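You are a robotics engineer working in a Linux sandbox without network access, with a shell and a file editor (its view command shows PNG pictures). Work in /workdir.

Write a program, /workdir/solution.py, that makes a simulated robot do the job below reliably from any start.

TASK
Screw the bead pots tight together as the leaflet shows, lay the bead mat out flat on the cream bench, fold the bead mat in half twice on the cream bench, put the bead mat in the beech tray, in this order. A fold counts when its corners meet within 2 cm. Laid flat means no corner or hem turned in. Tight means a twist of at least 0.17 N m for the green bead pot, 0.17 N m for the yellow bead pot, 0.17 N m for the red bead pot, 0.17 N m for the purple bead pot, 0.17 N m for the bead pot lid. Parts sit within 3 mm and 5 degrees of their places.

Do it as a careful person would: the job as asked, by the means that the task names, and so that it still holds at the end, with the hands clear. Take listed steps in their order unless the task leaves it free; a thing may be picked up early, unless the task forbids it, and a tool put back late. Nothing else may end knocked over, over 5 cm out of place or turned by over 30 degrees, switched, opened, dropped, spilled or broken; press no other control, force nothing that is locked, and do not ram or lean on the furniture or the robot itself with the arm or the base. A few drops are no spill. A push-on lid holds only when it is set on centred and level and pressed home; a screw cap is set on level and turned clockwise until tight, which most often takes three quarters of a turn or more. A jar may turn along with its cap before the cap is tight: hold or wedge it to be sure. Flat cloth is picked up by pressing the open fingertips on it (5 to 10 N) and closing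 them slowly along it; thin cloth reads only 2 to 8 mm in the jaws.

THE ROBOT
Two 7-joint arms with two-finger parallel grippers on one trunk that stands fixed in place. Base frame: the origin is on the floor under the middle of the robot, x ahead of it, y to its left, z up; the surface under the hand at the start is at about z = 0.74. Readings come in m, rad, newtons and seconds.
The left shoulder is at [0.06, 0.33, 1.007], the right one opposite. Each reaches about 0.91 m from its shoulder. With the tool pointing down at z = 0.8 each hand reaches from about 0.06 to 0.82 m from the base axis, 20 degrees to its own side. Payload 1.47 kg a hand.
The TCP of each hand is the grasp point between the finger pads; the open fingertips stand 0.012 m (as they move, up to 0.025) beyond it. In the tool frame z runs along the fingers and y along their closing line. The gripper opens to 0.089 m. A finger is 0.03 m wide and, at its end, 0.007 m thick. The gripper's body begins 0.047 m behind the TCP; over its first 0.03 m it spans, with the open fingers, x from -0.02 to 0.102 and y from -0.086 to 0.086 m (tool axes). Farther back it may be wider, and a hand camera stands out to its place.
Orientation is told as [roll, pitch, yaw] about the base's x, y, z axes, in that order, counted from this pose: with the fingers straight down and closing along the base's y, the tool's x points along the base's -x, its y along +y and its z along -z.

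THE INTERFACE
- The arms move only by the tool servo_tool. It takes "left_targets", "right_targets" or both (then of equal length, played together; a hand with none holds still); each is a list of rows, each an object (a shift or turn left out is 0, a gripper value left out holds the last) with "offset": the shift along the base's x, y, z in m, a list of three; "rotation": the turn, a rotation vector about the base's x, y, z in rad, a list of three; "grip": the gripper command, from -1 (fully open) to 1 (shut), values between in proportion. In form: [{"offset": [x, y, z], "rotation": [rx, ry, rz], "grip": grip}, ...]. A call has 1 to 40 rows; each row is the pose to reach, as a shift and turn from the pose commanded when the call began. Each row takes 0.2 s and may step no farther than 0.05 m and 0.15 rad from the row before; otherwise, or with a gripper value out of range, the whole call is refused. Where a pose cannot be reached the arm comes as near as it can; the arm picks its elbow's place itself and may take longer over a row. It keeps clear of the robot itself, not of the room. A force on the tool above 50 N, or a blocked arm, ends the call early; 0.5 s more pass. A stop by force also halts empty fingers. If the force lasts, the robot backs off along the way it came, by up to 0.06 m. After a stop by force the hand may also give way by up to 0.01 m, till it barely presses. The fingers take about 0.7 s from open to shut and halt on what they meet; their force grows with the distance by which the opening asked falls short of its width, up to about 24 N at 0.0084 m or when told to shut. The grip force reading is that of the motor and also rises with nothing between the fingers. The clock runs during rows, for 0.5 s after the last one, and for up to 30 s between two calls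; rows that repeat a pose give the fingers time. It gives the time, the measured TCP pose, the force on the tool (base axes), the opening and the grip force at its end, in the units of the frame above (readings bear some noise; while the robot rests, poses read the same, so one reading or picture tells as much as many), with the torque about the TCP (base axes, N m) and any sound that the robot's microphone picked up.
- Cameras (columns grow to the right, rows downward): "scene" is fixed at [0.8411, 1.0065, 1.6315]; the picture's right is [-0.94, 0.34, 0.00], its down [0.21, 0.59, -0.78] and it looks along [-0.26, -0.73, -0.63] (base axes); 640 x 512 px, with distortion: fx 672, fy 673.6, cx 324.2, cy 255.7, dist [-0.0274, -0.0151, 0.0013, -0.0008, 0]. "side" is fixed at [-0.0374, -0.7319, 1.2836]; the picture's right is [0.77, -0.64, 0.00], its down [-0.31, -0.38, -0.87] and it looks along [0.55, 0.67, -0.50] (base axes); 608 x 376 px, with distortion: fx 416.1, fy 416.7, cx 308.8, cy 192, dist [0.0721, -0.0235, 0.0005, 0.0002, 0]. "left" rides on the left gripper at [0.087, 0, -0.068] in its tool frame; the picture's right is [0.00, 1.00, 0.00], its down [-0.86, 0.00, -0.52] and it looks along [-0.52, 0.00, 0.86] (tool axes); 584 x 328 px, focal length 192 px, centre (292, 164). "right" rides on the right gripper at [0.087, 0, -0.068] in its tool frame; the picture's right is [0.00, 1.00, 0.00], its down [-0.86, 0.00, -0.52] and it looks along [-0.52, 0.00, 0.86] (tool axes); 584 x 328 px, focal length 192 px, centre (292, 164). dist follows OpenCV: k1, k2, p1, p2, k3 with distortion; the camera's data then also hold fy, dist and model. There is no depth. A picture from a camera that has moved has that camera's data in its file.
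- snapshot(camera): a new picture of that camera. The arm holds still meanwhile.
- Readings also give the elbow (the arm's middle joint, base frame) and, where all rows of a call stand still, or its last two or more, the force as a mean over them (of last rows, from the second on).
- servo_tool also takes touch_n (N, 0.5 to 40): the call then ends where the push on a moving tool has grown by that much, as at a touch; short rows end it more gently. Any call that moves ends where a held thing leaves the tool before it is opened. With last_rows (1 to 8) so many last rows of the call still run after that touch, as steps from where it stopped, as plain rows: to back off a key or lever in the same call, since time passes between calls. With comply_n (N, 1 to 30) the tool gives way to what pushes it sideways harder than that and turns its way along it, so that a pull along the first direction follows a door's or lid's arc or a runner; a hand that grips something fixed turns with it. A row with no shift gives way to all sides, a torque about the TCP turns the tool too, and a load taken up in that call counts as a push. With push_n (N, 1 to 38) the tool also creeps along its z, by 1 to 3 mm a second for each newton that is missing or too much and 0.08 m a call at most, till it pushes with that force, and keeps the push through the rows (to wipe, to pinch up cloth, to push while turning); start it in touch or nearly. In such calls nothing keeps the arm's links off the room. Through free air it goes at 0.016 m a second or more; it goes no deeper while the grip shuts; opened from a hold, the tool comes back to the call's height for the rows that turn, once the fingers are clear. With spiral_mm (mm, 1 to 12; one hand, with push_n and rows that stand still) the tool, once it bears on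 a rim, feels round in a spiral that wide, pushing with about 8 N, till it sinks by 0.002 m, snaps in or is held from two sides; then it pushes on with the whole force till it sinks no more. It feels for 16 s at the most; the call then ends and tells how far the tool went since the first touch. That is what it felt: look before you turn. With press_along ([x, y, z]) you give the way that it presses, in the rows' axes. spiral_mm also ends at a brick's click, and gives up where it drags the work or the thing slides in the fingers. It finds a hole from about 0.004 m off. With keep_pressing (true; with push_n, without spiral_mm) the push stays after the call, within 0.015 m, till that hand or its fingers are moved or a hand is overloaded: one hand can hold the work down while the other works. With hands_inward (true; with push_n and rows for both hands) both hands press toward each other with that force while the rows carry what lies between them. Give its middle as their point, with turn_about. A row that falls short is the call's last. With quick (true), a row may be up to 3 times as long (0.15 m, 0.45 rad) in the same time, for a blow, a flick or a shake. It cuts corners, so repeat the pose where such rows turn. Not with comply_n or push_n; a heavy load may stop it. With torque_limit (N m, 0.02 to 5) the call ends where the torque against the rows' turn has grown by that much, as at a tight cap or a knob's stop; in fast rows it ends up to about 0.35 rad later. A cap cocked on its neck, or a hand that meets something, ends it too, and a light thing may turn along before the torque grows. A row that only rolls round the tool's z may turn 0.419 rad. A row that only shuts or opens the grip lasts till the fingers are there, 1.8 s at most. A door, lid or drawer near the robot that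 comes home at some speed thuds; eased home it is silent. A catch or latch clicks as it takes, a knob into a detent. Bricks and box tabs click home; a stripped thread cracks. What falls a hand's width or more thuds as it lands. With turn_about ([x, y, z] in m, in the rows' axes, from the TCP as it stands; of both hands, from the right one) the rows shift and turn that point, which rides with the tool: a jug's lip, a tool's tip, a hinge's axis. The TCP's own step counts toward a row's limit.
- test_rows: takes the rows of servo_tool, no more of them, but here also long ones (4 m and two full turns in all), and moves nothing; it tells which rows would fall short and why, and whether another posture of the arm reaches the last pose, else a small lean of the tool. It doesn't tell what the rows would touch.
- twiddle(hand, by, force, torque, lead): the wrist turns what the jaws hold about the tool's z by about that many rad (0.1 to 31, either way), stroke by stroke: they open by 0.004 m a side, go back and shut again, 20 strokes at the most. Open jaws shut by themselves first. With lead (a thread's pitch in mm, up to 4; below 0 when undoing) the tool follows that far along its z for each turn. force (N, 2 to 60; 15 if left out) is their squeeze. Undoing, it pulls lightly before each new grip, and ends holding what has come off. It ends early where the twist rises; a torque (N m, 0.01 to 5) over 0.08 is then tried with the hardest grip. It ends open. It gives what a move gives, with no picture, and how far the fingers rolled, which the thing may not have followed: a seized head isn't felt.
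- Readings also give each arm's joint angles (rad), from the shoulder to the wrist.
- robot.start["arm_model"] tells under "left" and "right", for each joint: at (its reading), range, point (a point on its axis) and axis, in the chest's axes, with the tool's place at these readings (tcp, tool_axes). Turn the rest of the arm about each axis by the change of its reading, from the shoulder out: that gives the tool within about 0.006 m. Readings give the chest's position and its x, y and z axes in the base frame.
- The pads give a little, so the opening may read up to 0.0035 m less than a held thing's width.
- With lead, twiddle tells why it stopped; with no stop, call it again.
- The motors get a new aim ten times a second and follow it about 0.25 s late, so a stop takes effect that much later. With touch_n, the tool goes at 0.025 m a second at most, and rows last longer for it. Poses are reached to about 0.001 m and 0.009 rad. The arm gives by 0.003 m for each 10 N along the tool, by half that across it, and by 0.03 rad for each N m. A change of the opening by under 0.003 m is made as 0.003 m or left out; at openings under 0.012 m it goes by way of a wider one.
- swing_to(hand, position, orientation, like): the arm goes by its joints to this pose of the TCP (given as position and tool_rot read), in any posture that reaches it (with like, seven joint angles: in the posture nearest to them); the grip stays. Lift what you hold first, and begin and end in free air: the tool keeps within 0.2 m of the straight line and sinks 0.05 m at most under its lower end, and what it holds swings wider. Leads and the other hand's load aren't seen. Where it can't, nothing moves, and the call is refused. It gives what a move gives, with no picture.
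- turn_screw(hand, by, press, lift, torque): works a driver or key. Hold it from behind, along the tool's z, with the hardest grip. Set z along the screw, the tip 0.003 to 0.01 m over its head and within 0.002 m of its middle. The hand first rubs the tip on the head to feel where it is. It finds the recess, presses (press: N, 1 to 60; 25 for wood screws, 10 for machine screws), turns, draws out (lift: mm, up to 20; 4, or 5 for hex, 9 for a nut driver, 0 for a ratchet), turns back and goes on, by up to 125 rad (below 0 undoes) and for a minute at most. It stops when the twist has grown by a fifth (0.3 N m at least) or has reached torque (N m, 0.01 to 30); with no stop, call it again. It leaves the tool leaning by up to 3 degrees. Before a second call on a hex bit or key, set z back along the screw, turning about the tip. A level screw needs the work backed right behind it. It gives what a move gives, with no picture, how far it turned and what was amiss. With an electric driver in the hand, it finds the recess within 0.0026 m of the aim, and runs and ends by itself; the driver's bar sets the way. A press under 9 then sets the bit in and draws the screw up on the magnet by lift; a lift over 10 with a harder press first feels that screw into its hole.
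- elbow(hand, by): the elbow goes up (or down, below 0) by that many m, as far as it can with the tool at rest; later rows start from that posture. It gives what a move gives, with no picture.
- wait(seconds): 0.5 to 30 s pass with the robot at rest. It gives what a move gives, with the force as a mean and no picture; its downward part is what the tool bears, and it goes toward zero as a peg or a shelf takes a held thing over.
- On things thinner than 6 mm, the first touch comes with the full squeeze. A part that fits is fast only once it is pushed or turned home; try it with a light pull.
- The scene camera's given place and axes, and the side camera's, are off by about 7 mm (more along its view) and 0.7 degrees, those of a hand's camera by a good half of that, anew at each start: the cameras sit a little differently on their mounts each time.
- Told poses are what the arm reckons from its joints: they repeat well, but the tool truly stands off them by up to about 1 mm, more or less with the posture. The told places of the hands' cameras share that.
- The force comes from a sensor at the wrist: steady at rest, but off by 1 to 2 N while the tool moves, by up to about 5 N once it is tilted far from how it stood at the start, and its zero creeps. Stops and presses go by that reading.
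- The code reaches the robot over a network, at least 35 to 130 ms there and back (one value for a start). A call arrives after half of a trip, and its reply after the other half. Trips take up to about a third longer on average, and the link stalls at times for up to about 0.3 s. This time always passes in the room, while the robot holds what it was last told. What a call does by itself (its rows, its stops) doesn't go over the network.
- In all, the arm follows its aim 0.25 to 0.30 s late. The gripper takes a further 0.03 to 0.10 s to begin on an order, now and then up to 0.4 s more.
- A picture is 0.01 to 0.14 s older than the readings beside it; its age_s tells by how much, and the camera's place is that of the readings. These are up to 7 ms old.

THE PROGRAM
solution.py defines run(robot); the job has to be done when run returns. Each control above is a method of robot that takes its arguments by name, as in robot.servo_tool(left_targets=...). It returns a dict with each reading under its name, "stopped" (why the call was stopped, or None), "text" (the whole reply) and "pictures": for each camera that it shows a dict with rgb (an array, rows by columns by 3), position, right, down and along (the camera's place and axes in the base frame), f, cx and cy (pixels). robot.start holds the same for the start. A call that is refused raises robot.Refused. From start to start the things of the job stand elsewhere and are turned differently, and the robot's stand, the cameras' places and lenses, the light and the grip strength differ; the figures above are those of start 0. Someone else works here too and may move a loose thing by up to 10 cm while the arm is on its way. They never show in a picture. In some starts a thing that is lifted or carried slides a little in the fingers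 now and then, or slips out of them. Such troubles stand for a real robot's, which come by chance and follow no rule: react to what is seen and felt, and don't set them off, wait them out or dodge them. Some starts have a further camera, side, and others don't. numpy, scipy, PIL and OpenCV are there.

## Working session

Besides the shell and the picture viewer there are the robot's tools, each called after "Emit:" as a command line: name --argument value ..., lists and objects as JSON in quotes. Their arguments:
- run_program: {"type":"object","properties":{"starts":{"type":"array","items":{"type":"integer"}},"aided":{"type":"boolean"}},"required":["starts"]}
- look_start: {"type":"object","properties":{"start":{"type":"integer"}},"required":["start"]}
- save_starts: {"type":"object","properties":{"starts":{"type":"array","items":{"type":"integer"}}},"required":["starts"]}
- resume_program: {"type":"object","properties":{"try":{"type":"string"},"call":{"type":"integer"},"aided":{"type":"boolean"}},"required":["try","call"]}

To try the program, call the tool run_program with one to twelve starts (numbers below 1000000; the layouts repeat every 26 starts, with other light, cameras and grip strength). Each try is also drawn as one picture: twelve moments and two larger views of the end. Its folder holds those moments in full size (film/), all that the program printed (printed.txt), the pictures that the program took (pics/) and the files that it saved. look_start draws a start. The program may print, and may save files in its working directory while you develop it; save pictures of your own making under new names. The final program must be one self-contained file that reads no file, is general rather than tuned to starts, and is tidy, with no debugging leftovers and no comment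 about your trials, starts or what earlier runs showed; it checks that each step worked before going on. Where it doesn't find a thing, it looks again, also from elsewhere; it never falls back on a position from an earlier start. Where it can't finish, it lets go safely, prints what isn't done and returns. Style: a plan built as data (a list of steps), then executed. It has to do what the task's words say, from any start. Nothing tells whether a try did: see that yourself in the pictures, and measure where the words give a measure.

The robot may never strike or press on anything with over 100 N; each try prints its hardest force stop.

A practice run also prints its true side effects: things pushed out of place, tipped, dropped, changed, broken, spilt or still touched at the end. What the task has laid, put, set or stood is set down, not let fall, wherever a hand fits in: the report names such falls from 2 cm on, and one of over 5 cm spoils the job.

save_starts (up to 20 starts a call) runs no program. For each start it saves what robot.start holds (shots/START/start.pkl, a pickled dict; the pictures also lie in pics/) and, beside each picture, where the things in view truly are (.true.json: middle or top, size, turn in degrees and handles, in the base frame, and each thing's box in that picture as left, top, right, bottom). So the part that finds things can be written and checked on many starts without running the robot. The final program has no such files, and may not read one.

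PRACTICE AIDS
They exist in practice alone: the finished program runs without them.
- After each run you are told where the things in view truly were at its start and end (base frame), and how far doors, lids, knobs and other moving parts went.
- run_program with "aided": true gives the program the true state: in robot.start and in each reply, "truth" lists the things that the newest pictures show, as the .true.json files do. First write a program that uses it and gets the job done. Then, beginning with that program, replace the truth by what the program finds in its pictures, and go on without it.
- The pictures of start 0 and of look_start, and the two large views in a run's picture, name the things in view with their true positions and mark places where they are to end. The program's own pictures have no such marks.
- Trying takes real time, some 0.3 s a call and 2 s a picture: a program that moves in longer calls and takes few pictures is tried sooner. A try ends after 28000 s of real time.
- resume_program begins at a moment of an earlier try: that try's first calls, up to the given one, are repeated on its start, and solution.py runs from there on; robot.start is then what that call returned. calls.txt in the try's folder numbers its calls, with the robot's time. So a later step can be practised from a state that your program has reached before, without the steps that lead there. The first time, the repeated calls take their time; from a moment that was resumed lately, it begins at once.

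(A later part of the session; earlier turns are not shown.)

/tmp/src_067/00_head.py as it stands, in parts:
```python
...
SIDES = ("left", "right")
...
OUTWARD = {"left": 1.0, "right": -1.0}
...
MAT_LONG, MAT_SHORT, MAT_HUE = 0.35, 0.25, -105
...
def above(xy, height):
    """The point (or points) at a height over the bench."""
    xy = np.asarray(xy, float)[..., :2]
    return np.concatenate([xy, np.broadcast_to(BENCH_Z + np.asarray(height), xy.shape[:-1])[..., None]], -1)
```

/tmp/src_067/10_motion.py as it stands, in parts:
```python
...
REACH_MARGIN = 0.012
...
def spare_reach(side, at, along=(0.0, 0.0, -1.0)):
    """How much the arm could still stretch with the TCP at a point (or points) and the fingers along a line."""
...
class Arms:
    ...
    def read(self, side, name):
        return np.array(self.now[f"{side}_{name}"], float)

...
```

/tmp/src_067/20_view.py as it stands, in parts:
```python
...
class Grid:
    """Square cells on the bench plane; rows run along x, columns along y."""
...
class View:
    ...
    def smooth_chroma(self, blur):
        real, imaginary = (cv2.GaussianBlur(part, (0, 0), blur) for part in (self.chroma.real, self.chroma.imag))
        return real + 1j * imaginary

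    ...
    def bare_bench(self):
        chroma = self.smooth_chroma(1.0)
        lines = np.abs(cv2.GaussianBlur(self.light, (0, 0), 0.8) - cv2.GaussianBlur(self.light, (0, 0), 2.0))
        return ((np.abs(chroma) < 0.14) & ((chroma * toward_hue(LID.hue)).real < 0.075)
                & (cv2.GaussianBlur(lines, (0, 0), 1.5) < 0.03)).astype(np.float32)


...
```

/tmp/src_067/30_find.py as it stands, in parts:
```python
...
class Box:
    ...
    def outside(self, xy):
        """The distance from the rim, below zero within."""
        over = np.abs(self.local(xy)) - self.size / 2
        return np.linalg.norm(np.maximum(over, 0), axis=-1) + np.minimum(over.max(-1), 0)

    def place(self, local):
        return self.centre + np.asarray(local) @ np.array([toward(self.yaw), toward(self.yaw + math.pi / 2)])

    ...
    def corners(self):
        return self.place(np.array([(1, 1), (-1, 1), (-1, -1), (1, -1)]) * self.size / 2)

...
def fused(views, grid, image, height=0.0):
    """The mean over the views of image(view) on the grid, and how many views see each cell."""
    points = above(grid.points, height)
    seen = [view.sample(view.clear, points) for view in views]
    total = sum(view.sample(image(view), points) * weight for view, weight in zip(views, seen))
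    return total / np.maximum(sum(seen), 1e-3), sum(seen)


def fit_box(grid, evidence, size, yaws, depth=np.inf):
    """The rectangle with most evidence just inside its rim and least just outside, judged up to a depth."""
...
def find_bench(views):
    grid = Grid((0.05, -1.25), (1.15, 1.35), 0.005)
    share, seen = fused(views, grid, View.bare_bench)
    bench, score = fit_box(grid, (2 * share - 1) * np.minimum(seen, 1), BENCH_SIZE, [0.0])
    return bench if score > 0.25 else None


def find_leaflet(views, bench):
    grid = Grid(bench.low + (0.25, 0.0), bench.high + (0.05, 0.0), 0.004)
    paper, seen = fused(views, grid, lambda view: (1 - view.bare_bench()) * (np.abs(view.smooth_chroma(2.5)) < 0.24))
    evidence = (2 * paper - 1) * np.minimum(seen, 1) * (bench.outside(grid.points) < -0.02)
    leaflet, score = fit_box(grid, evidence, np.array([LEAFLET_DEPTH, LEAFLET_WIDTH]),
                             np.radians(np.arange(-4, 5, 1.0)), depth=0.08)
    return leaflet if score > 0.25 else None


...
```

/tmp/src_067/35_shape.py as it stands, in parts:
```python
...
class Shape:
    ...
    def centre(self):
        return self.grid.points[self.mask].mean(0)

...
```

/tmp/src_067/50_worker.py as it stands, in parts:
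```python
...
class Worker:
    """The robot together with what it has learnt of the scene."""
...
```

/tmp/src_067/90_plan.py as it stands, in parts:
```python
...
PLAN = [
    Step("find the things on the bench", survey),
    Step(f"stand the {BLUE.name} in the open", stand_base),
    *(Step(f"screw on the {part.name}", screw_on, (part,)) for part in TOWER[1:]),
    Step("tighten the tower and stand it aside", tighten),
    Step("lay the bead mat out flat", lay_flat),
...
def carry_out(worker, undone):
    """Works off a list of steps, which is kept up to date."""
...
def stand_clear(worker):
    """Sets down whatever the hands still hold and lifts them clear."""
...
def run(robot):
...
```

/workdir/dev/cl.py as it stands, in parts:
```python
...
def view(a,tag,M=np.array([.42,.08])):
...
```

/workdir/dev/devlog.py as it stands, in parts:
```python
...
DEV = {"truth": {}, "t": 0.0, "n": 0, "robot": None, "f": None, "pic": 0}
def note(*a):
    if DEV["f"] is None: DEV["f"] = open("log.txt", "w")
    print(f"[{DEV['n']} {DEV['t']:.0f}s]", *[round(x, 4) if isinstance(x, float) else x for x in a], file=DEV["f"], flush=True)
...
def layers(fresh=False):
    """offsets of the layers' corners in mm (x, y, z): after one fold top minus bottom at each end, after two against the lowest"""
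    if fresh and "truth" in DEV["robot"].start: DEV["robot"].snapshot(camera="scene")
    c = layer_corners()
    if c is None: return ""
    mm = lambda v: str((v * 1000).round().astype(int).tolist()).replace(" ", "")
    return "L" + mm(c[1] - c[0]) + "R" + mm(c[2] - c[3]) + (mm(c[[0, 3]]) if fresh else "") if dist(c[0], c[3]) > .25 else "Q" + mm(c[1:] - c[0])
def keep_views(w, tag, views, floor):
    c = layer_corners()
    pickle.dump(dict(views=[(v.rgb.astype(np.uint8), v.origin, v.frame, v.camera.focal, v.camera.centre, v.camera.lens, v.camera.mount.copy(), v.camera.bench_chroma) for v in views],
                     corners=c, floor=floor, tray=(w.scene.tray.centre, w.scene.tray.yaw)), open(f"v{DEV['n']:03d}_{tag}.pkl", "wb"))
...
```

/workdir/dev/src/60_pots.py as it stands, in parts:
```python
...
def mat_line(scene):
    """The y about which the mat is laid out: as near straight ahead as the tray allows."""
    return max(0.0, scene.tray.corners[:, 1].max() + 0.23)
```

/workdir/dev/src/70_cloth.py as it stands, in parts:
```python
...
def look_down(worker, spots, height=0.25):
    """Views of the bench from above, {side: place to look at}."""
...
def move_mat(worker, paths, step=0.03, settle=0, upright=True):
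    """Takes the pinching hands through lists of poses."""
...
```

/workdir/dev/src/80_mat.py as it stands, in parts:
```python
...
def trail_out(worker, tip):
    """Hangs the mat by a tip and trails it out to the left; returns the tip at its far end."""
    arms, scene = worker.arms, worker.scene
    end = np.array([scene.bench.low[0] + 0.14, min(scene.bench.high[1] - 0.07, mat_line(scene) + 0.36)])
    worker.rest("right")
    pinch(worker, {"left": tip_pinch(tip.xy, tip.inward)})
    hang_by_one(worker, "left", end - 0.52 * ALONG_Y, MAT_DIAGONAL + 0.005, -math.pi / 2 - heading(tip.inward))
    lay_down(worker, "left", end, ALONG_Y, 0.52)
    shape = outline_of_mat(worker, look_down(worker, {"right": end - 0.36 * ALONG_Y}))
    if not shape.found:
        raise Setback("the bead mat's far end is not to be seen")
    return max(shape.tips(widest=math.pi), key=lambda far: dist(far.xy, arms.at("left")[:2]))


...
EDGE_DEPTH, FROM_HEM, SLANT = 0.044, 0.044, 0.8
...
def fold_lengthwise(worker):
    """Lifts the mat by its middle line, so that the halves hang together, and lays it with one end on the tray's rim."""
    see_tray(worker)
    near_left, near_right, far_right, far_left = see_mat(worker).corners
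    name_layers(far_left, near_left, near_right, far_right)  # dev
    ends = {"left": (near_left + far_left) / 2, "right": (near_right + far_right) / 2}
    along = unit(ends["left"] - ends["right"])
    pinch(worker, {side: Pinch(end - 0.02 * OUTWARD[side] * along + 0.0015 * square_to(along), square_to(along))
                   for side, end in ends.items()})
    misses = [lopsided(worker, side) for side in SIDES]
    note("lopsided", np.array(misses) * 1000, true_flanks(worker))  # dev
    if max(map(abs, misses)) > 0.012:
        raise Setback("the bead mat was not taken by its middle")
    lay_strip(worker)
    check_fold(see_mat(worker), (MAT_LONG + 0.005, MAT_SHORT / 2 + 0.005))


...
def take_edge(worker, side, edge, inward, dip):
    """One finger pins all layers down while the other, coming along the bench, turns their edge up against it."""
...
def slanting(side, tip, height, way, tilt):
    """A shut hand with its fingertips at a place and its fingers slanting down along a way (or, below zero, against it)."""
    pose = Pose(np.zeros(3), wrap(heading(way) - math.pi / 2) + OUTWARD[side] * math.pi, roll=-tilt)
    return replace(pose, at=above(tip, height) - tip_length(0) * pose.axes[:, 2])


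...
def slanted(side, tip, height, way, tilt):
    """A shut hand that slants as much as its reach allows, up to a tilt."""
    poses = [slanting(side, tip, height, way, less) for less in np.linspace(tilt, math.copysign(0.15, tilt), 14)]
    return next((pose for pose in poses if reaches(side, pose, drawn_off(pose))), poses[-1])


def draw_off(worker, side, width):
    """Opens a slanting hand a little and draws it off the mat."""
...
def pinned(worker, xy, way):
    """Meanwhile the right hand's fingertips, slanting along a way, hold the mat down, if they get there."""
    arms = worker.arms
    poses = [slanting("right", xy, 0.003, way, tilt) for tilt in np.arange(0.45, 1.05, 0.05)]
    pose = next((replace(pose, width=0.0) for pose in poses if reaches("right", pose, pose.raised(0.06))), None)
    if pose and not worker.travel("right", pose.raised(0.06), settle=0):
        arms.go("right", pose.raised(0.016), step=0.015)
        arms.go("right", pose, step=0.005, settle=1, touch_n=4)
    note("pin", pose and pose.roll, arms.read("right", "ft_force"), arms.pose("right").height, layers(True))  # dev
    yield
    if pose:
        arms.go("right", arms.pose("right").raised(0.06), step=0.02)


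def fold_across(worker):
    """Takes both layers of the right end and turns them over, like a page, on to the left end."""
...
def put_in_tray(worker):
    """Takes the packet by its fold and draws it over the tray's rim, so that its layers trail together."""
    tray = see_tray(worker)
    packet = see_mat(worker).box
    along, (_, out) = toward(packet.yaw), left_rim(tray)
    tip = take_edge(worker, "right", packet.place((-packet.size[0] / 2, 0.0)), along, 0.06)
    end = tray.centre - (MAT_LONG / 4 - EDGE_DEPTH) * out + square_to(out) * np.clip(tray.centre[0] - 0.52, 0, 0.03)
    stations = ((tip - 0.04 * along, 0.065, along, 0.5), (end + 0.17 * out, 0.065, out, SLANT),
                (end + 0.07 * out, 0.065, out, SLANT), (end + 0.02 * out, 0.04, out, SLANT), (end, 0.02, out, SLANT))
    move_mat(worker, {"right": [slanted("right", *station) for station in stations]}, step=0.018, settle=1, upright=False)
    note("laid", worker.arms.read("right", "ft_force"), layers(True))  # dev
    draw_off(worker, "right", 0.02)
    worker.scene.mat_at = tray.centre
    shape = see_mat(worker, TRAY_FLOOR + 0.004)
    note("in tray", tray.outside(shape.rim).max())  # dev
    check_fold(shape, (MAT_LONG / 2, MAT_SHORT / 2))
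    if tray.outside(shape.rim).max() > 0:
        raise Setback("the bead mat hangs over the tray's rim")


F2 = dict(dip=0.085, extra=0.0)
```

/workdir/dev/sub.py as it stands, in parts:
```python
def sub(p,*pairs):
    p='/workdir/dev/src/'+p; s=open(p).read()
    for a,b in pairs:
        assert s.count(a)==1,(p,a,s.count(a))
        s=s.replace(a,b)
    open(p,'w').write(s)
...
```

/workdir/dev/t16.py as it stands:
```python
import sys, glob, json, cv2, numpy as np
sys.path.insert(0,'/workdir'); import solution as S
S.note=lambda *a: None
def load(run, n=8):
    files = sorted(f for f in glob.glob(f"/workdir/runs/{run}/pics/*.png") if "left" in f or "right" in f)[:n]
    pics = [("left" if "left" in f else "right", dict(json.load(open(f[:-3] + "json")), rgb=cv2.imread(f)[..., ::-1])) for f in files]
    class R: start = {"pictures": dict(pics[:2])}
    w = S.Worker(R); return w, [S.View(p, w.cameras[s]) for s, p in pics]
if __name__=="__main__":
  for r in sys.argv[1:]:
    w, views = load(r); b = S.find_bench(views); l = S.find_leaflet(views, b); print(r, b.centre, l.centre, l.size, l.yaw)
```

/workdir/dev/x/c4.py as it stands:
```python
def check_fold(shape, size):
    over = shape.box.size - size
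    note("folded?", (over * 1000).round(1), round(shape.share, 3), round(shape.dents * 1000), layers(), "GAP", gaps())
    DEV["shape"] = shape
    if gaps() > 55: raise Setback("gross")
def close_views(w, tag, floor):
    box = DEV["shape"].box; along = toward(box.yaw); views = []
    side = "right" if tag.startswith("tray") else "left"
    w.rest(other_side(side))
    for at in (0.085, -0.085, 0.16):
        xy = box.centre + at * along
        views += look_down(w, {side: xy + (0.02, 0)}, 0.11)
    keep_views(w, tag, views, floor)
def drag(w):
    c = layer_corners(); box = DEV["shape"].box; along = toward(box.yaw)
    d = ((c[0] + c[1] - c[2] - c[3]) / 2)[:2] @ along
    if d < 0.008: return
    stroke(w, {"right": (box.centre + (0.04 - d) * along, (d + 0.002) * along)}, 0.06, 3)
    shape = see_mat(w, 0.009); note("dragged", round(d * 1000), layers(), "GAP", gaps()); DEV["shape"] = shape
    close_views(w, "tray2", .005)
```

View /workdir/view/s.png

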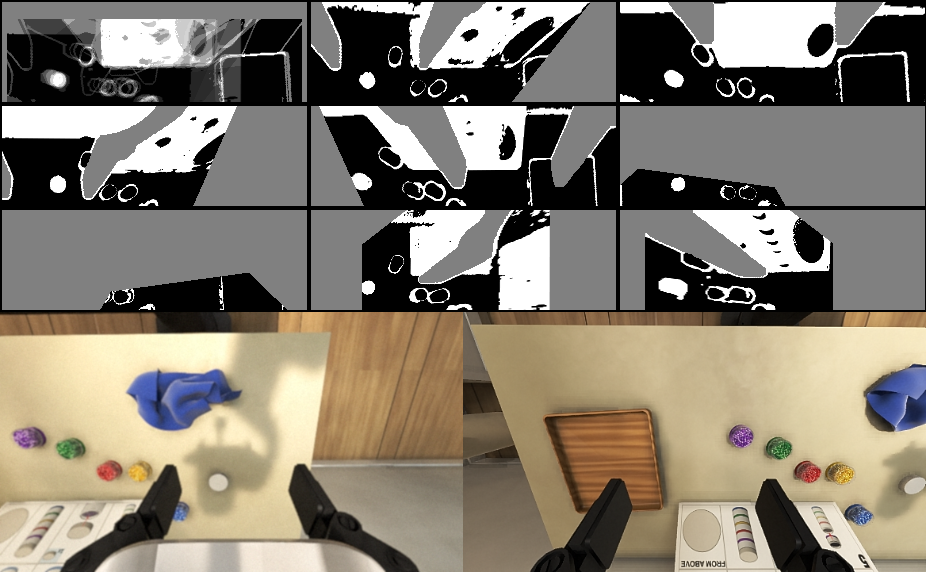

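```bash
cd /workdir/dev && cat > t19.py <<'EOF'
from t16 import *
import os, pickle
from scipy import ndimage
from multiprocessing import Pool
def truth(s):
    for f in glob.glob(f'/workdir/shots/{s}/pics/*scene.true.json')+glob.glob(f'/workdir/shots/{s}/*scene*.true.json'):
        d=json.load(open(f)); d=d if isinstance(d,list) else d.get('things',d)
        for t in d:
            if 'leaflet' in t['name']: return t
def one(run):
    s=int(run.split('start')[1])
    try: w, views = load(run); b = S.find_bench(views)
    except Exception as e: return None
    t=truth(s) or truth(s%26)
    if b is None or t is None: return None
    grid = S.Grid(b.low + (0.25, 0.0), b.high + (0.05, 0.0), 0.004)
    out=[]
    f0=lambda view: (1 - view.bare_bench()) * (np.abs(view.smooth_chroma(2.5)) < 0.24)
    f1=lambda view: ndimage.binary_fill_holes(f0(view)>.5).astype(np.float32)
    f2=lambda view: ndimage.binary_fill_holes(ndimage.binary_opening(f0(view)>.5,iterations=2)).astype(np.float32)
    for f,depth in ((f0,.08),(f0,.03),(f2,.08),(f2,.035)):
        paper, seen = S.fused(views, grid, f)
        ev = (2 * paper - 1) * np.minimum(seen, 1) * (b.outside(grid.points) < -0.02)
        l,sc=S.fit_box(grid, ev, np.array([S.LEAFLET_DEPTH, S.LEAFLET_WIDTH]), np.radians(np.arange(-4, 5, 1.0)), depth=depth)
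        out.append((round((l.centre[0]-t['centre'][0])*1000),round((l.centre[1]-t['centre'][1])*1000),round(np.degrees(l.yaw)),round(sc*100)))
    return run,out
if __name__=='__main__':
    runs={}
    for r in sorted(os.listdir('/workdir/runs')):
        if '_start' in r and int(r[:3])>=20 and len(glob.glob(f'/workdir/runs/{r}/pics/*.png'))>20 and 'travel' in open(f'/workdir/runs/{r}/log.txt').read() and 'survey' in open(f'/workdir/runs/{r}/log.txt').read(): runs[int(r.split('start')[1])]=r
    with Pool(4) as p:
        for x in p.map(one,[runs[k] for k in sorted(runs)]):
            if x: print(x[0][9:],*[str(o).replace(' ','') for o in x[1]])
EOF
nproc; timeout 500 python3 t19.py
```

```text
2
0 (-3,3,-1,68) (-3,3,0,70) (-3,-1,-1,68) (1,3,0,70)
6 (-6,6,-1,75) (-6,10,-1,81) (-10,2,-1,81) (-10,6,-1,87)
7 (-7,3,1,71) (-7,3,1,79) (-7,3,1,76) (-7,3,1,80)
8 (-10,6,0,73) (-10,-2,1,79) (-10,2,1,78) (-10,-2,1,83)
9 (-8,1,-3,81) (-8,1,-3,89) (-8,1,-2,82) (-8,1,-2,88)
11 (-3,3,0,75) (-3,-1,0,81) (-3,-1,1,78) (-3,-1,1,83)
18 (-5,-5,-1,72) (-5,-5,0,78) (-5,-5,0,80) (-1,-9,0,84)
19 (-2,3,-1,74) (-2,3,-1,78) (-2,-1,-1,76) (-2,3,-1,80)
21 (-6,60,0,65) (-6,8,1,74) (-6,8,0,67) (-6,8,0,73)
22 (-9,4,0,77) (-9,8,0,85) (-9,8,0,82) (-9,8,0,87)
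25 (-3,2,1,79) (-3,2,2,87) (-3,2,2,81) (-3,2,2,87)
26 (-11,10,-1,63) (-11,2,0,68) (-7,10,0,62) (-7,6,0,65)
32 (-7,9,-1,69) (-7,13,-1,73) (-11,9,-1,77) (-11,13,-1,81)
33 (-3,4,2,73) (-3,4,2,76) (-3,4,2,75) (-3,4,2,78)
35 (-8,2,-2,82) (-8,-2,-2,88) (-8,2,-2,83) (-8,-2,-2,88)
36 (-8,7,-2,68) (-8,11,-2,69) (-8,7,-2,68) (-8,7,-2,69)
44 (-6,9,-2,71) (-6,5,-2,76) (-6,9,-2,75) (-6,5,-2,79)
47 (-14,1,-1,65) (-14,5,-1,71) (-14,1,-1,71) (-14,5,-1,75)
```

```bash
cd /workdir/dev && cat > /tmp/e.py <<'EOF'
from sub import *
sub('30_find.py', ("depth=0.08)", "depth=0.035)"))
sub('80_mat.py',
("mat_line(scene) + 0.36)])", "mat_line(scene) + 0.36, 0.64)])"),
("""    poses = [slanting("right", xy, 0.003, way, tilt) for tilt in np.arange(0.45, 1.05, 0.05)]
""", """    poses = [slanting("right", xy - back * way, 0.003, way, tilt)
             for back in (0.0, 0.025, 0.05) for tilt in np.arange(0.45, 1.05, 0.05)]
"""),
("""    tip = take_edge(worker, "right", packet.place((-packet.size[0] / 2, 0.0)), along, 0.06)
    end = tray.centre - (MAT_LONG / 4 - EDGE_DEPTH) * out""", """    side = "right" if spare_reach("right", above(packet.centre, 0.03)) > REACH_MARGIN else "left"
    tip = take_edge(worker, side, packet.place((-packet.size[0] / 2, 0.0)), along, 0.06)
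    end = tray.centre - (MAT_LONG / 4 - 0.026) * out"""),
("""    move_mat(worker, {"right": [slanted("right", *station) for station in stations]}, step=0.018, settle=1, upright=False)
    note("laid", worker.arms.read("right", "ft_force"), layers(True))  # dev
    draw_off(worker, "right", 0.02)
""", """    note("taken", layers(True))  # dev
    move_mat(worker, {side: [slanted(side, *station) for station in stations]}, step=0.018, settle=1, upright=False)
    note("laid", worker.arms.read(side, "ft_force"), layers(True))  # dev
    draw_off(worker, side, 0.02)
"""),
("extra=0.0)", "extra=-0.012)"),
("max(map(abs, misses)) > 0.012", "max(map(abs, misses)) > 0.02"),
)
EOF
PYTHONPATH=. python3 /tmp/e.py; cat x/bed.py; cat > x/full3.py <<'EOF'
def _fold(w): fold_across(w); close_views(w, "bench", 0.)
def _put(w): put_in_tray(w); close_views(w, "tray", .005); drag(w)
def _one(w): fold_lengthwise(w); strip_views(w)
def strip_views(w):
    sh = DEV["shape"]; views = []
    for side, c in zip(SIDES, sh.corners[:2]):
        views += look_down(w, {side: c + (0.03, -OUTWARD[side] * .02)}, 0.10)
    keep_views(w, "strip", views, 0.)
PLAN[-3] = replace(PLAN[-3], action=_one); PLAN[-2] = replace(PLAN[-2], action=_fold); PLAN[-1] = replace(PLAN[-1], action=_put)
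def MAIN(robot):
    DEV["cap"] = 1250
    w = Worker(robot); undone = list(PLAN)
    try: carry_out(w, undone)
    except Trouble as e:
        if len(undone) <= 4 or w.scene is None: raise
        note("POTS FAILED", e); print("POTS FAILED", e); stand_clear(w); carry_out(w, PLAN[-4:])
    while DEV["t"] < 850: carry_out(w, PLAN[-4:])
EOF
python3 build.py x/c4.py x/full3.py; python3 ck.py
```

```text
def clear_pots(w):
    """test bed only: sets the pots along the bench's ends, by the truth"""
    a, s = w.arms, w.scene
    w.landmarks.clear(); w.sightings.clear()
    for part in TOWER: s.places[part] = np.array(DEV["truth"][part.name]["centre"][:2])
    for part in sorted(TOWER, key=lambda p: s.places[p][0]) + [None] + list(TOWER):
        if part is None: w.rest("left"); w.rest("right"); DEV["robot"].snapshot(camera="scene"); continue
        if abs(DEV["truth"][part.name]["centre"][1] - s.bench.centre[1]) > .49: continue
        for attempt in range(2):
            DEV["robot"].snapshot(camera="scene") if attempt else None
            xy = s.places[part] = np.array(DEV["truth"][part.name]["centre"][:2])
            found = grasps(w, part, SIDES, (0.0, 0.35, 0.6, -0.35, 0.8, 1.0))
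            if not found: break
            _, side, pose = found[0]
            if dist(xy, a.at(other_side(side))[:2]) < .35: w.rest(other_side(side))
            w.travel(side, pose.raised(.05), settle=0); a.go(side, pose, step=.02)
            if abs(a.grip(side, 0.0) - .05) > .005:
                a.grip(side, .075); a.go(side, pose.raised(.06)); continue
            w.moved(part)
            pts = s.grid.points
            score = OUTWARD[side] * pts[..., 1] + .35 * pts[..., 0] - 5 * (s.room(pts) < .033) - 5 * ~upright_reach(side, pts)
            to = s.grid.best(score)[0]
            pose = replace(pose, width=None)
            goal = Pose(above(to, hang_of(s, part)), min(yaws_like(side, to, math.pi / 2, math.pi), key=lambda y: abs(y - pose.yaw)))
            a.go(side, pose.raised(.09), goal.raised(.09), goal.raised(.003), step=.045); a.grip(side, .056); a.go(side, goal.raised(.08))
            w.moved(part, to); break
def bed(robot):
    w = Worker(robot); survey(w); clear_pots(w); note("STEP lay"); return w
def resumed(robot):
    w = bare_worker(robot)
    for part in TOWER:
        if part.name in DEV["truth"] and len(w.scene.stack) == 1: w.scene.places[part] = np.array(DEV["truth"][part.name]["centre"][:2])
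    return w
undefined set()
```

Emit:
run_program --starts '[1,4,5,6,8,11,14,16,17,18,20,21]' --aided true

```text
start 1: the program ran to its end; ended at 920 s after 531 calls; force stops 0; side effects: none; picture: runs/073_start1/film.png
truly, at the start (base frame, m): blue bead pot middle [0.68, 0.045, 0.756], turned 33.0 degrees; green bead pot middle [0.55, -0.114, 0.756], turned 75.0 degrees; yellow bead pot middle [0.698, -0.042, 0.756], turned 26.0 degrees; red bead pot middle [0.708, -0.189, 0.756], turned -26.0 degrees; purple bead pot middle [0.742, -0.351, 0.756], turned -1.0 degrees; bead pot lid middle [0.685, 0.227, 0.747], turned 114.0 degrees; bead mat middle [0.5, 0.12, 0.758], its own corners [[0.559, 0.247, 0.741], [0.541, 0.131, 0.741], [0.497, 0.084, 0.777], [0.529, 0.149, 0.784]], 28% lying open; cream bench top [0.687, -0.14, 0.74], turned -90.0 degrees; beech tray top [0.556, -0.384, 0.745], turned -85.0 degrees; beech tray middle [0.556, -0.384, 0.752], turned -85.0 degrees
truly, at the end (base frame, m): blue bead pot middle [0.67, 0.022, 0.765], turned -116.0 degrees; green bead pot middle [0.694, 0.011, 0.765], turned 64.0 degrees; yellow bead pot middle [0.718, -0.001, 0.765], turned 64.0 degrees; red bead pot middle [0.741, -0.012, 0.765], turned 65.0 degrees; purple bead pot middle [0.765, -0.024, 0.765], turned 64.0 degrees; bead pot lid middle [0.713, 0.147, 0.747], turned -152.0 degrees; bead mat middle [0.529, 0.005, 0.742], its own corners [[0.409, 0.189, 0.743], [0.397, -0.168, 0.741], [0.648, -0.18, 0.745], [0.664, 0.17, 0.743]], 98% lying open; cream bench top [0.687, -0.14, 0.74], turned -90.0 degrees; beech tray top [0.556, -0.384, 0.745], turned -85.0 degrees; beech tray middle [0.556, -0.384, 0.752], turned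 -85.0 degrees; bead pot leaflet middle [0.881, -0.14, 0.873], turned -90.0 degrees
POTS FAILED the bead pot lid could not be taken
<run_path>.Trouble: the left hand finds no free way

start 4: the program ran to its end; ended at 1253 s after 717 calls; force stops 0; side effects: bm mat is still touched; picture: runs/073_start4/film.png
truly, at the start (base frame, m): blue bead pot middle [0.572, 0.007, 0.756], turned 175.0 degrees; green bead pot middle [0.719, -0.16, 0.756], turned -52.0 degrees; yellow bead pot middle [0.727, -0.063, 0.756], turned -70.0 degrees; red bead pot middle [0.604, 0.11, 0.756], turned 15.0 degrees; purple bead pot middle [0.552, -0.066, 0.756], turned 10.0 degrees; bead pot lid middle [0.767, 0.317, 0.747], turned 141.0 degrees; bead mat middle [0.5, 0.252, 0.756], its own corners [[0.497, 0.38, 0.765], [0.536, 0.26, 0.755], [0.409, 0.133, 0.781], [0.587, 0.322, 0.741]], 34% lying open; cream bench top [0.687, -0.04, 0.74], turned -90.0 degrees; beech tray top [0.586, -0.394, 0.745], turned -72.0 degrees; beech tray middle [0.586, -0.394, 0.752], turned -72.0 degrees
truly, at the end (base frame, m): blue bead pot middle [0.7, 0.501, 0.756], turned 101.0 degrees; green bead pot middle [0.7, 0.501, 0.782], turned -38.0 degrees; yellow bead pot middle [0.7, 0.501, 0.808], turned -128.0 degrees; red bead pot middle [0.7, 0.501, 0.834], turned -63.0 degrees; purple bead pot middle [0.7, 0.501, 0.86], turned -44.0 degrees; bead pot lid middle [0.7, 0.501, 0.877], turned 70.0 degrees; bead mat middle [0.569, 0.014, 0.743], its own corners [[0.454, 0.194, 0.741], [0.458, -0.15, 0.757], [0.63, -0.153, 0.742], [0.643, 0.171, 0.744]], 82% lying open; cream bench top [0.687, -0.04, 0.74], turned -90.0 degrees; beech tray top [0.586, -0.394, 0.745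], turned -72.0 degrees; bead pot leaflet middle [0.881, -0.04, 0.873], turned -90.0 degrees; beech tray middle [0.586, -0.394, 0.752], turned -72.0 degrees
Laying the bead mat out again: gross.
RuntimeError: dev time cap

start 5: the program ran to its end; ended at 1253 s after 696 calls; force stops 2, the hardest at 58 N; side effects: bm mat is still touched; picture: runs/073_start5/film.png
truly, at the start (base frame, m): blue bead pot middle [0.638, 0.153, 0.756], turned -109.0 degrees; green bead pot middle [0.578, -0.086, 0.756], turned -146.0 degrees; yellow bead pot middle [0.689, 0.062, 0.756], turned -84.0 degrees; red bead pot middle [0.68, -0.05, 0.756], turned 56.0 degrees; purple bead pot middle [0.627, -0.207, 0.756], turned 16.0 degrees; bead pot lid middle [0.676, 0.235, 0.747], turned -96.0 degrees; bead mat middle [0.501, 0.263, 0.758], its own corners [[0.486, 0.387, 0.765], [0.543, 0.294, 0.741], [0.506, 0.221, 0.778], [0.516, 0.294, 0.783]], 24% lying open; cream bench top [0.687, -0.04, 0.74], turned -90.0 degrees; beech tray top [0.54, -0.404, 0.745], turned -82.0 degrees; beech tray middle [0.54, -0.404, 0.752], turned -82.0 degrees
truly, at the end (base frame, m): blue bead pot middle [0.737, -0.046, 0.765], turned 119.0 degrees; green bead pot middle [0.714, -0.059, 0.765], turned -63.0 degrees; yellow bead pot middle [0.691, -0.071, 0.765], turned -62.0 degrees; red bead pot middle [0.668, -0.084, 0.765], turned -62.0 degrees; purple bead pot middle [0.642, -0.097, 0.765], turned 118.0 degrees; bead pot lid middle [0.676, 0.235, 0.747], turned -96.0 degrees; bead mat middle [0.5, 0.007, 0.747], its own corners [[0.402, 0.133, 0.746], [0.412, -0.152, 0.741], [0.633, -0.136, 0.794], [0.513, 0.123, 0.741]], 76% lying open; cream bench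 top [0.687, -0.04, 0.74], turned -90.0 degrees; beech tray top [0.54, -0.404, 0.745], turned -82.0 degrees; beech tray middle [0.54, -0.404, 0.752], turned -82.0 degrees; bead pot leaflet middle [0.863, -0.074, 0.873], turned -95.0 degrees
POTS FAILED the purple bead pot could not be taken
RuntimeError: dev time cap

start 6: the program ran to its end; ended at 881 s after 579 calls; force stops 0; side effects: none; picture: runs/073_start6/film.png
truly, at the start (base frame, m): blue bead pot middle [0.617, 0.024, 0.756], turned -98.0 degrees; green bead pot middle [0.53, -0.075, 0.756], turned -45.0 degrees; yellow bead pot middle [0.623, 0.273, 0.756], turned -58.0 degrees; red bead pot middle [0.6, 0.109, 0.756], turned -76.0 degrees; purple bead pot middle [0.619, -0.123, 0.756], turned -105.0 degrees; bead pot lid middle [0.51, 0.072, 0.747], turned -37.0 degrees; bead mat middle [0.411, 0.301, 0.756], its own corners [[0.393, 0.424, 0.759], [0.455, 0.324, 0.745], [0.415, 0.253, 0.768], [0.493, 0.348, 0.741]], 28% lying open; cream bench top [0.587, -0.04, 0.74], turned -90.0 degrees; beech tray top [0.518, -0.37, 0.745], turned -101.0 degrees; bead pot leaflet middle [0.781, -0.04, 0.873], turned -90.0 degrees; beech tray middle [0.518, -0.37, 0.752], turned -101.0 degrees
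truly, at the end (base frame, m): blue bead pot middle [0.701, 0.5, 0.756], turned -143.0 degrees; green bead pot middle [0.701, 0.5, 0.782], turned -80.0 degrees; yellow bead pot middle [0.701, 0.5, 0.808], turned -108.0 degrees; red bead pot middle [0.701, 0.5, 0.834], turned -133.0 degrees; purple bead pot middle [0.701, 0.5, 0.86], turned -145.0 degrees; bead pot lid middle [0.701, 0.5, 0.877], turned -105.0 degrees; bead mat middle [0.516, -0.366, 0.749], its own corners [[0.476, -0.271, 0.75], [0.49, -0.273, 0.752], [0.469, -0.292, 0.764], [0.479, -0.271, 0.746]], 26% lying open; cream bench top [0.587, -0.04, 0.74], turned -90.0 degrees; beech tray top [0.514, -0.389, 0.745], turned -101.0 degrees; bead pot leaflet middle [0.781, -0.04, 0.873], turned -90.0 degrees; beech tray middle [0.514, -0.389, 0.752], turned -101.0 degrees

start 8: the program ran to its end; ended at 959 s after 601 calls; force stops 0; side effects: none; picture: runs/073_start8/film.png
truly, at the start (base frame, m): blue bead pot middle [0.589, -0.109, 0.756], turned -90.0 degrees; green bead pot middle [0.447, 0.023, 0.756], turned 141.0 degrees; yellow bead pot middle [0.595, 0.112, 0.756], turned 94.0 degrees; red bead pot middle [0.685, 0.299, 0.756], turned -110.0 degrees; purple bead pot middle [0.6, -0.199, 0.756], turned 6.0 degrees; bead pot lid middle [0.547, -0.022, 0.747], turned 167.0 degrees; bead mat middle [0.498, 0.227, 0.758], its own corners [[0.525, 0.357, 0.741], [0.528, 0.238, 0.754], [0.513, 0.171, 0.786], [0.573, 0.285, 0.741]], 29% lying open; cream bench top [0.587, -0.04, 0.74], turned -90.0 degrees; beech tray top [0.439, -0.409, 0.745], turned -82.0 degrees; beech tray middle [0.439, -0.409, 0.752], turned -82.0 degrees; bead pot leaflet middle [0.781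, -0.04, 0.873], turned -90.0 degrees
truly, at the end (base frame, m): blue bead pot middle [0.701, 0.498, 0.756], turned -149.0 degrees; green bead pot middle [0.701, 0.498, 0.782], turned 79.0 degrees; yellow bead pot middle [0.701, 0.498, 0.808], turned 125.0 degrees; red bead pot middle [0.701, 0.498, 0.834], turned -179.0 degrees; purple bead pot middle [0.701, 0.498, 0.86], turned 36.0 degrees; bead pot lid middle [0.701, 0.498, 0.877], turned 98.0 degrees; bead mat middle [0.441, -0.399, 0.75], its own corners [[0.367, -0.346, 0.749], [0.378, -0.324, 0.746], [0.383, -0.323, 0.752], [0.389, -0.33, 0.76]], 27% lying open; cream bench top [0.587, -0.04, 0.74], turned -90.0 degrees; beech tray top [0.442, -0.425, 0.745], turned -82.0 degrees; beech tray middle [0.442, -0.425, 0.752], turned -82.0 degrees; bead pot leaflet middle [0.781, -0.04, 0.873], turned -90.0 degrees

start 11: the program ran to its end; ended at 912 s after 595 calls; force stops 0; side effects: none; picture: runs/073_start11/film.png
truly, at the start (base frame, m): blue bead pot middle [0.634, -0.041, 0.756], turned 82.0 degrees; green bead pot middle [0.413, -0.046, 0.756], turned -60.0 degrees; yellow bead pot middle [0.555, 0.132, 0.756], turned -67.0 degrees; red bead pot middle [0.584, 0.042, 0.756], turned 88.0 degrees; purple bead pot middle [0.526, -0.113, 0.756], turned 71.0 degrees; bead pot lid middle [0.619, 0.237, 0.747], turned -8.0 degrees; bead mat middle [0.47, 0.307, 0.758], its own corners [[0.419, 0.42, 0.754], [0.502, 0.33, 0.75], [0.48, 0.265, 0.771], [0.494, 0.382, 0.741]], 26% lying open; cream bench top [0.587, -0.04, 0.74], turned -90.0 degrees; beech tray top [0.48, -0.381, 0.745], turned -86.0 degrees; beech tray middle [0.48, -0.381, 0.752], turned -86.0 degrees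; bead pot leaflet middle [0.781, -0.04, 0.873], turned -90.0 degrees
truly, at the end (base frame, m): blue bead pot middle [0.716, 0.428, 0.756], turned -37.0 degrees; green bead pot middle [0.716, 0.428, 0.782], turned -169.0 degrees; yellow bead pot middle [0.716, 0.428, 0.808], turned -167.0 degrees; red bead pot middle [0.716, 0.428, 0.834], turned -8.0 degrees; purple bead pot middle [0.716, 0.428, 0.86], turned -25.0 degrees; bead pot lid middle [0.716, 0.428, 0.877], turned -30.0 degrees; bead mat middle [0.484, -0.387, 0.752], its own corners [[0.431, -0.299, 0.749], [0.434, -0.316, 0.758], [0.453, -0.291, 0.767], [0.428, -0.303, 0.751]], 26% lying open; cream bench top [0.587, -0.04, 0.74], turned -90.0 degrees; beech tray top [0.481, -0.398, 0.745], turned -86.0 degrees; beech tray middle [0.481, -0.398, 0.752], turned -86.0 degrees; bead pot leaflet middle [0.781, -0.04, 0.873], turned -90.0 degrees

start 14: the program ran to its end; ended at 1251 s after 785 calls; force stops 0; side effects: none; picture: runs/073_start14/film.png
truly, at the start (base frame, m): blue bead pot middle [0.624, 0.187, 0.756], turned -100.0 degrees; green bead pot middle [0.59, -0.027, 0.756], turned -172.0 degrees; yellow bead pot middle [0.623, 0.06, 0.756], turned 118.0 degrees; red bead pot middle [0.506, -0.078, 0.756], turned 139.0 degrees; purple bead pot middle [0.627, -0.233, 0.756], turned 87.0 degrees; bead pot lid middle [0.549, 0.292, 0.747], turned 14.0 degrees; bead mat middle [0.428, 0.278, 0.759], its own corners [[0.416, 0.414, 0.748], [0.462, 0.292, 0.753], [0.428, 0.237, 0.785], [0.477, 0.349, 0.741]], 25% lying open; cream bench top [0.587, -0.04, 0.74], turned -90.0 degrees; beech tray top [0.436, -0.366, 0.745], turned -85.0 degrees; beech tray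 middle [0.436, -0.366, 0.752], turned -85.0 degrees
truly, at the end (base frame, m): blue bead pot middle [0.701, 0.504, 0.756], turned -34.0 degrees; green bead pot middle [0.701, 0.504, 0.782], turned -102.0 degrees; yellow bead pot middle [0.701, 0.504, 0.808], turned -162.0 degrees; red bead pot middle [0.701, 0.504, 0.834], turned -139.0 degrees; purple bead pot middle [0.701, 0.504, 0.86], turned 173.0 degrees; bead pot lid middle [0.701, 0.504, 0.877], turned 81.0 degrees; bead mat middle [0.494, -0.105, 0.754], its own corners [[0.533, -0.013, 0.741], [0.438, -0.048, 0.75], [0.375, -0.176, 0.741], [0.49, 0.033, 0.742]], 32% lying open; cream bench top [0.587, -0.04, 0.74], turned -90.0 degrees; beech tray top [0.439, -0.391, 0.745], turned -85.0 degrees; beech tray middle [0.439, -0.391, 0.752], turned -85.0 degrees; bead pot leaflet middle [0.781, -0.04, 0.873], turned -90.0 degrees
Laying the bead mat out again: the bead mat hangs over the tray's rim.
RuntimeError: dev time cap

start 16: the program ran to its end; ended at 1252 s after 633 calls; force stops 0; side effects: bm mat is still touched; picture: runs/073_start16/film.png
truly, at the start (base frame, m): blue bead pot middle [0.664, -0.137, 0.756], turned 163.0 degrees; green bead pot middle [0.52, -0.099, 0.756], turned -95.0 degrees; yellow bead pot middle [0.66, 0.162, 0.756], turned -26.0 degrees; red bead pot middle [0.63, -0.049, 0.756], turned 18.0 degrees; purple bead pot middle [0.538, -0.189, 0.756], turned 140.0 degrees; bead pot lid middle [0.559, 0.27, 0.747], turned -177.0 degrees; bead mat middle [0.424, 0.183, 0.758], its own corners [[0.401, 0.303, 0.748], [0.463, 0.201, 0.751], [0.431, 0.128, 0.774], [0.511, 0.208, 0.741]], 25% lying open; cream bench top [0.637, -0.09, 0.74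], turned -90.0 degrees; beech tray top [0.613, -0.479, 0.745], turned -93.0 degrees
truly, at the end (base frame, m): blue bead pot middle [0.64, 0.05, 0.756], turned 159.0 degrees; green bead pot middle [0.639, -0.013, 0.756], turned -92.0 degrees; yellow bead pot middle [0.66, 0.162, 0.756], turned -26.0 degrees; red bead pot middle [0.646, -0.063, 0.756], turned 2.0 degrees; purple bead pot middle [0.634, -0.219, 0.756], turned 163.0 degrees; bead pot lid middle [0.572, 0.282, 0.747], turned 161.0 degrees; bead mat middle [0.506, 0.255, 0.749], its own corners [[0.482, 0.346, 0.752], [0.491, 0.138, 0.742], [0.563, 0.086, 0.741], [0.48, 0.36, 0.745]], 33% lying open; cream bench top [0.637, -0.09, 0.74], turned -90.0 degrees; beech tray top [0.612, -0.491, 0.745], turned -92.0 degrees; beech tray middle [0.612, -0.491, 0.752], turned -92.0 degrees
POTS FAILED the green bead pot could not be taken
RuntimeError: dev time cap

start 17: the program ran to its end; ended at 1251 s after 780 calls; force stops 0; side effects: none; picture: runs/073_start17/film.png
truly, at the start (base frame, m): blue bead pot middle [0.623, 0.126, 0.756], turned 9.0 degrees; green bead pot middle [0.586, -0.302, 0.756], turned 84.0 degrees; yellow bead pot middle [0.566, -0.129, 0.756], turned 167.0 degrees; red bead pot middle [0.578, -0.002, 0.756], turned -123.0 degrees; purple bead pot middle [0.546, -0.222, 0.756], turned -15.0 degrees; bead pot lid middle [0.605, 0.204, 0.747], turned -147.0 degrees; bead mat middle [0.41, 0.077, 0.756], its own corners [[0.451, 0.189, 0.747], [0.455, 0.076, 0.752], [0.368, 0.045, 0.775], [0.509, 0.097, 0.741]], 29% lying open; cream bench top [0.587, -0.14, 0.74], turned -90.0 degrees; beech tray top [0.554, -0.531, 0.745], turned -96.0 degrees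; bead pot leaflet middle [0.781, -0.14, 0.873], turned -90.0 degrees
truly, at the end (base frame, m): blue bead pot middle [0.715, 0.414, 0.756], turned -65.0 degrees; green bead pot middle [0.715, 0.414, 0.782], turned 63.0 degrees; yellow bead pot middle [0.715, 0.414, 0.808], turned 133.0 degrees; red bead pot middle [0.715, 0.414, 0.834], turned -169.0 degrees; purple bead pot middle [0.715, 0.414, 0.86], turned -43.0 degrees; bead pot lid middle [0.715, 0.414, 0.877], turned 158.0 degrees; bead mat middle [0.44, 0.092, 0.747], its own corners [[0.387, 0.183, 0.761], [0.386, 0.173, 0.743], [0.39, 0.174, 0.741], [0.398, 0.126, 0.778]], 25% lying open; cream bench top [0.587, -0.14, 0.74], turned -90.0 degrees; beech tray top [0.552, -0.548, 0.745], turned -95.0 degrees; beech tray middle [0.552, -0.548, 0.752], turned -95.0 degrees
Laying the bead mat out again: the bead mat was not taken by its middle.
Laying the bead mat out again: gross.
RuntimeError: dev time cap

start 18: the program ran to its end; ended at 532 s after 369 calls; force stops 0; side effects: none; picture: runs/073_start18/film.png
truly, at the start (base frame, m): blue bead pot middle [0.523, 0.714, 0.756], turned -55.0 degrees; green bead pot middle [0.495, 0.56, 0.756], turned -172.0 degrees; yellow bead pot middle [0.574, 0.608, 0.756], turned 93.0 degrees; red bead pot middle [0.413, 0.455, 0.756], turned 64.0 degrees; purple bead pot middle [0.568, 0.361, 0.756], turned 25.0 degrees; bead pot lid middle [0.609, 0.702, 0.747], turned 17.0 degrees; bead mat middle [0.363, 0.722, 0.757], its own corners [[0.408, 0.85, 0.773], [0.404, 0.735, 0.741], [0.35, 0.687, 0.772], [0.43, 0.74, 0.741]], 28% lying open; cream bench top [0.537, 0.41, 0.74], turned -90.0 degrees; beech tray top [0.479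, 0.02, 0.745], turned -109.0 degrees; beech tray middle [0.479, 0.02, 0.752], turned -109.0 degrees; bead pot leaflet middle [0.731, 0.41, 0.873], turned -90.0 degrees
truly, at the end (base frame, m): blue bead pot middle [0.299, 0.947, 0.756], turned 80.0 degrees; green bead pot middle [0.299, 0.947, 0.782], turned -31.0 degrees; yellow bead pot middle [0.299, 0.947, 0.808], turned -128.0 degrees; red bead pot middle [0.299, 0.947, 0.834], turned -150.0 degrees; purple bead pot middle [0.299, 0.947, 0.86], turned -150.0 degrees; bead pot lid middle [0.299, 0.947, 0.877], turned -37.0 degrees; bead mat middle [0.379, 0.409, 0.743], its own corners [[0.254, 0.576, 0.754], [0.259, 0.243, 0.741], [0.508, 0.232, 0.741], [0.488, 0.583, 0.741]], 91% lying open; cream bench top [0.537, 0.41, 0.74], turned -90.0 degrees; beech tray top [0.479, 0.02, 0.745], turned -109.0 degrees; beech tray middle [0.479, 0.02, 0.752], turned -109.0 degrees
<run_path>.Trouble: the right hand finds no free way

start 20: the program ran to its end; ended at 1253 s after 733 calls; force stops 0; side effects: bm mat is still touched; picture: runs/073_start20/film.png
truly, at the start (base frame, m): blue bead pot middle [0.553, -0.218, 0.756], turned -86.0 degrees; green bead pot middle [0.517, -0.31, 0.756], turned 134.0 degrees; yellow bead pot middle [0.531, 0.025, 0.756], turned -3.0 degrees; red bead pot middle [0.55, 0.105, 0.756], turned -178.0 degrees; purple bead pot middle [0.58, -0.079, 0.756], turned -8.0 degrees; bead pot lid middle [0.706, 0.143, 0.747], turned -128.0 degrees; bead mat middle [0.41, 0.183, 0.759], its own corners [[0.41, 0.293, 0.762], [0.457, 0.189, 0.75], [0.412, 0.139, 0.769], [0.491, 0.211, 0.741]], 25% lying open; cream bench top [0.587, -0.14, 0.74], turned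 -90.0 degrees; beech tray top [0.474, -0.503, 0.745], turned -102.0 degrees; beech tray middle [0.474, -0.503, 0.752], turned -102.0 degrees
truly, at the end (base frame, m): blue bead pot middle [0.716, 0.396, 0.756], turned 173.0 degrees; green bead pot middle [0.716, 0.396, 0.782], turned 51.0 degrees; yellow bead pot middle [0.716, 0.396, 0.808], turned -64.0 degrees; red bead pot middle [0.716, 0.396, 0.834], turned 168.0 degrees; purple bead pot middle [0.716, 0.396, 0.86], turned -66.0 degrees; bead pot lid middle [0.716, 0.396, 0.877], turned 116.0 degrees; bead mat middle [0.463, 0.007, 0.748], its own corners [[0.33, 0.113, 0.741], [0.522, 0.067, 0.762], [0.451, -0.104, 0.741], [0.375, -0.133, 0.741]], 51% lying open; cream bench top [0.587, -0.14, 0.74], turned -90.0 degrees; beech tray top [0.474, -0.503, 0.745], turned -102.0 degrees; bead pot leaflet middle [0.772, -0.121, 0.873], turned -91.0 degrees; beech tray middle [0.474, -0.503, 0.752], turned -102.0 degrees
Laying the bead mat out again: gross.
RuntimeError: dev time cap

start 21: the program ran to its end; ended at 1251 s after 790 calls; force stops 0; side effects: none; picture: runs/073_start21/film.png
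truly, at the start (base frame, m): blue bead pot middle [0.663, 0.072, 0.756], turned -95.0 degrees; green bead pot middle [0.473, -0.177, 0.756], turned 129.0 degrees; yellow bead pot middle [0.538, -0.016, 0.756], turned -122.0 degrees; red bead pot middle [0.535, -0.095, 0.756], turned -175.0 degrees; purple bead pot middle [0.445, -0.268, 0.756], turned -125.0 degrees; bead pot lid middle [0.572, 0.185, 0.747], turned 130.0 degrees; bead mat middle [0.347, 0.117, 0.758], its own corners [[0.339, 0.246, 0.761], [0.391, 0.145, 0.741], [0.361, 0.063, 0.775], [0.383, 0.177, 0.741]], 26% lying open; cream bench top [0.537, -0.19, 0.74], turned -90.0 degrees; beech tray top [0.519, -0.578, 0.745], turned -86.0 degrees; bead pot leaflet middle [0.727, -0.205, 0.873], turned -89.0 degrees
truly, at the end (base frame, m): blue bead pot middle [0.721, 0.356, 0.756], turned -144.0 degrees; green bead pot middle [0.721, 0.356, 0.782], turned 92.0 degrees; yellow bead pot middle [0.721, 0.356, 0.808], turned 167.0 degrees; red bead pot middle [0.721, 0.356, 0.834], turned 149.0 degrees; purple bead pot middle [0.721, 0.356, 0.86], turned 6.0 degrees; bead pot lid middle [0.721, 0.356, 0.877], turned 76.0 degrees; bead mat middle [0.389, 0.11, 0.747], its own corners [[0.313, 0.057, 0.741], [0.341, 0.213, 0.741], [0.359, 0.224, 0.743], [0.367, 0.209, 0.745]], 32% lying open; cream bench top [0.537, -0.19, 0.74], turned -90.0 degrees; beech tray top [0.519, -0.578, 0.745], turned -86.0 degrees; beech tray middle [0.519, -0.578, 0.752], turned -86.0 degrees
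Laying the bead mat out again: gross.
RuntimeError: dev time cap
```

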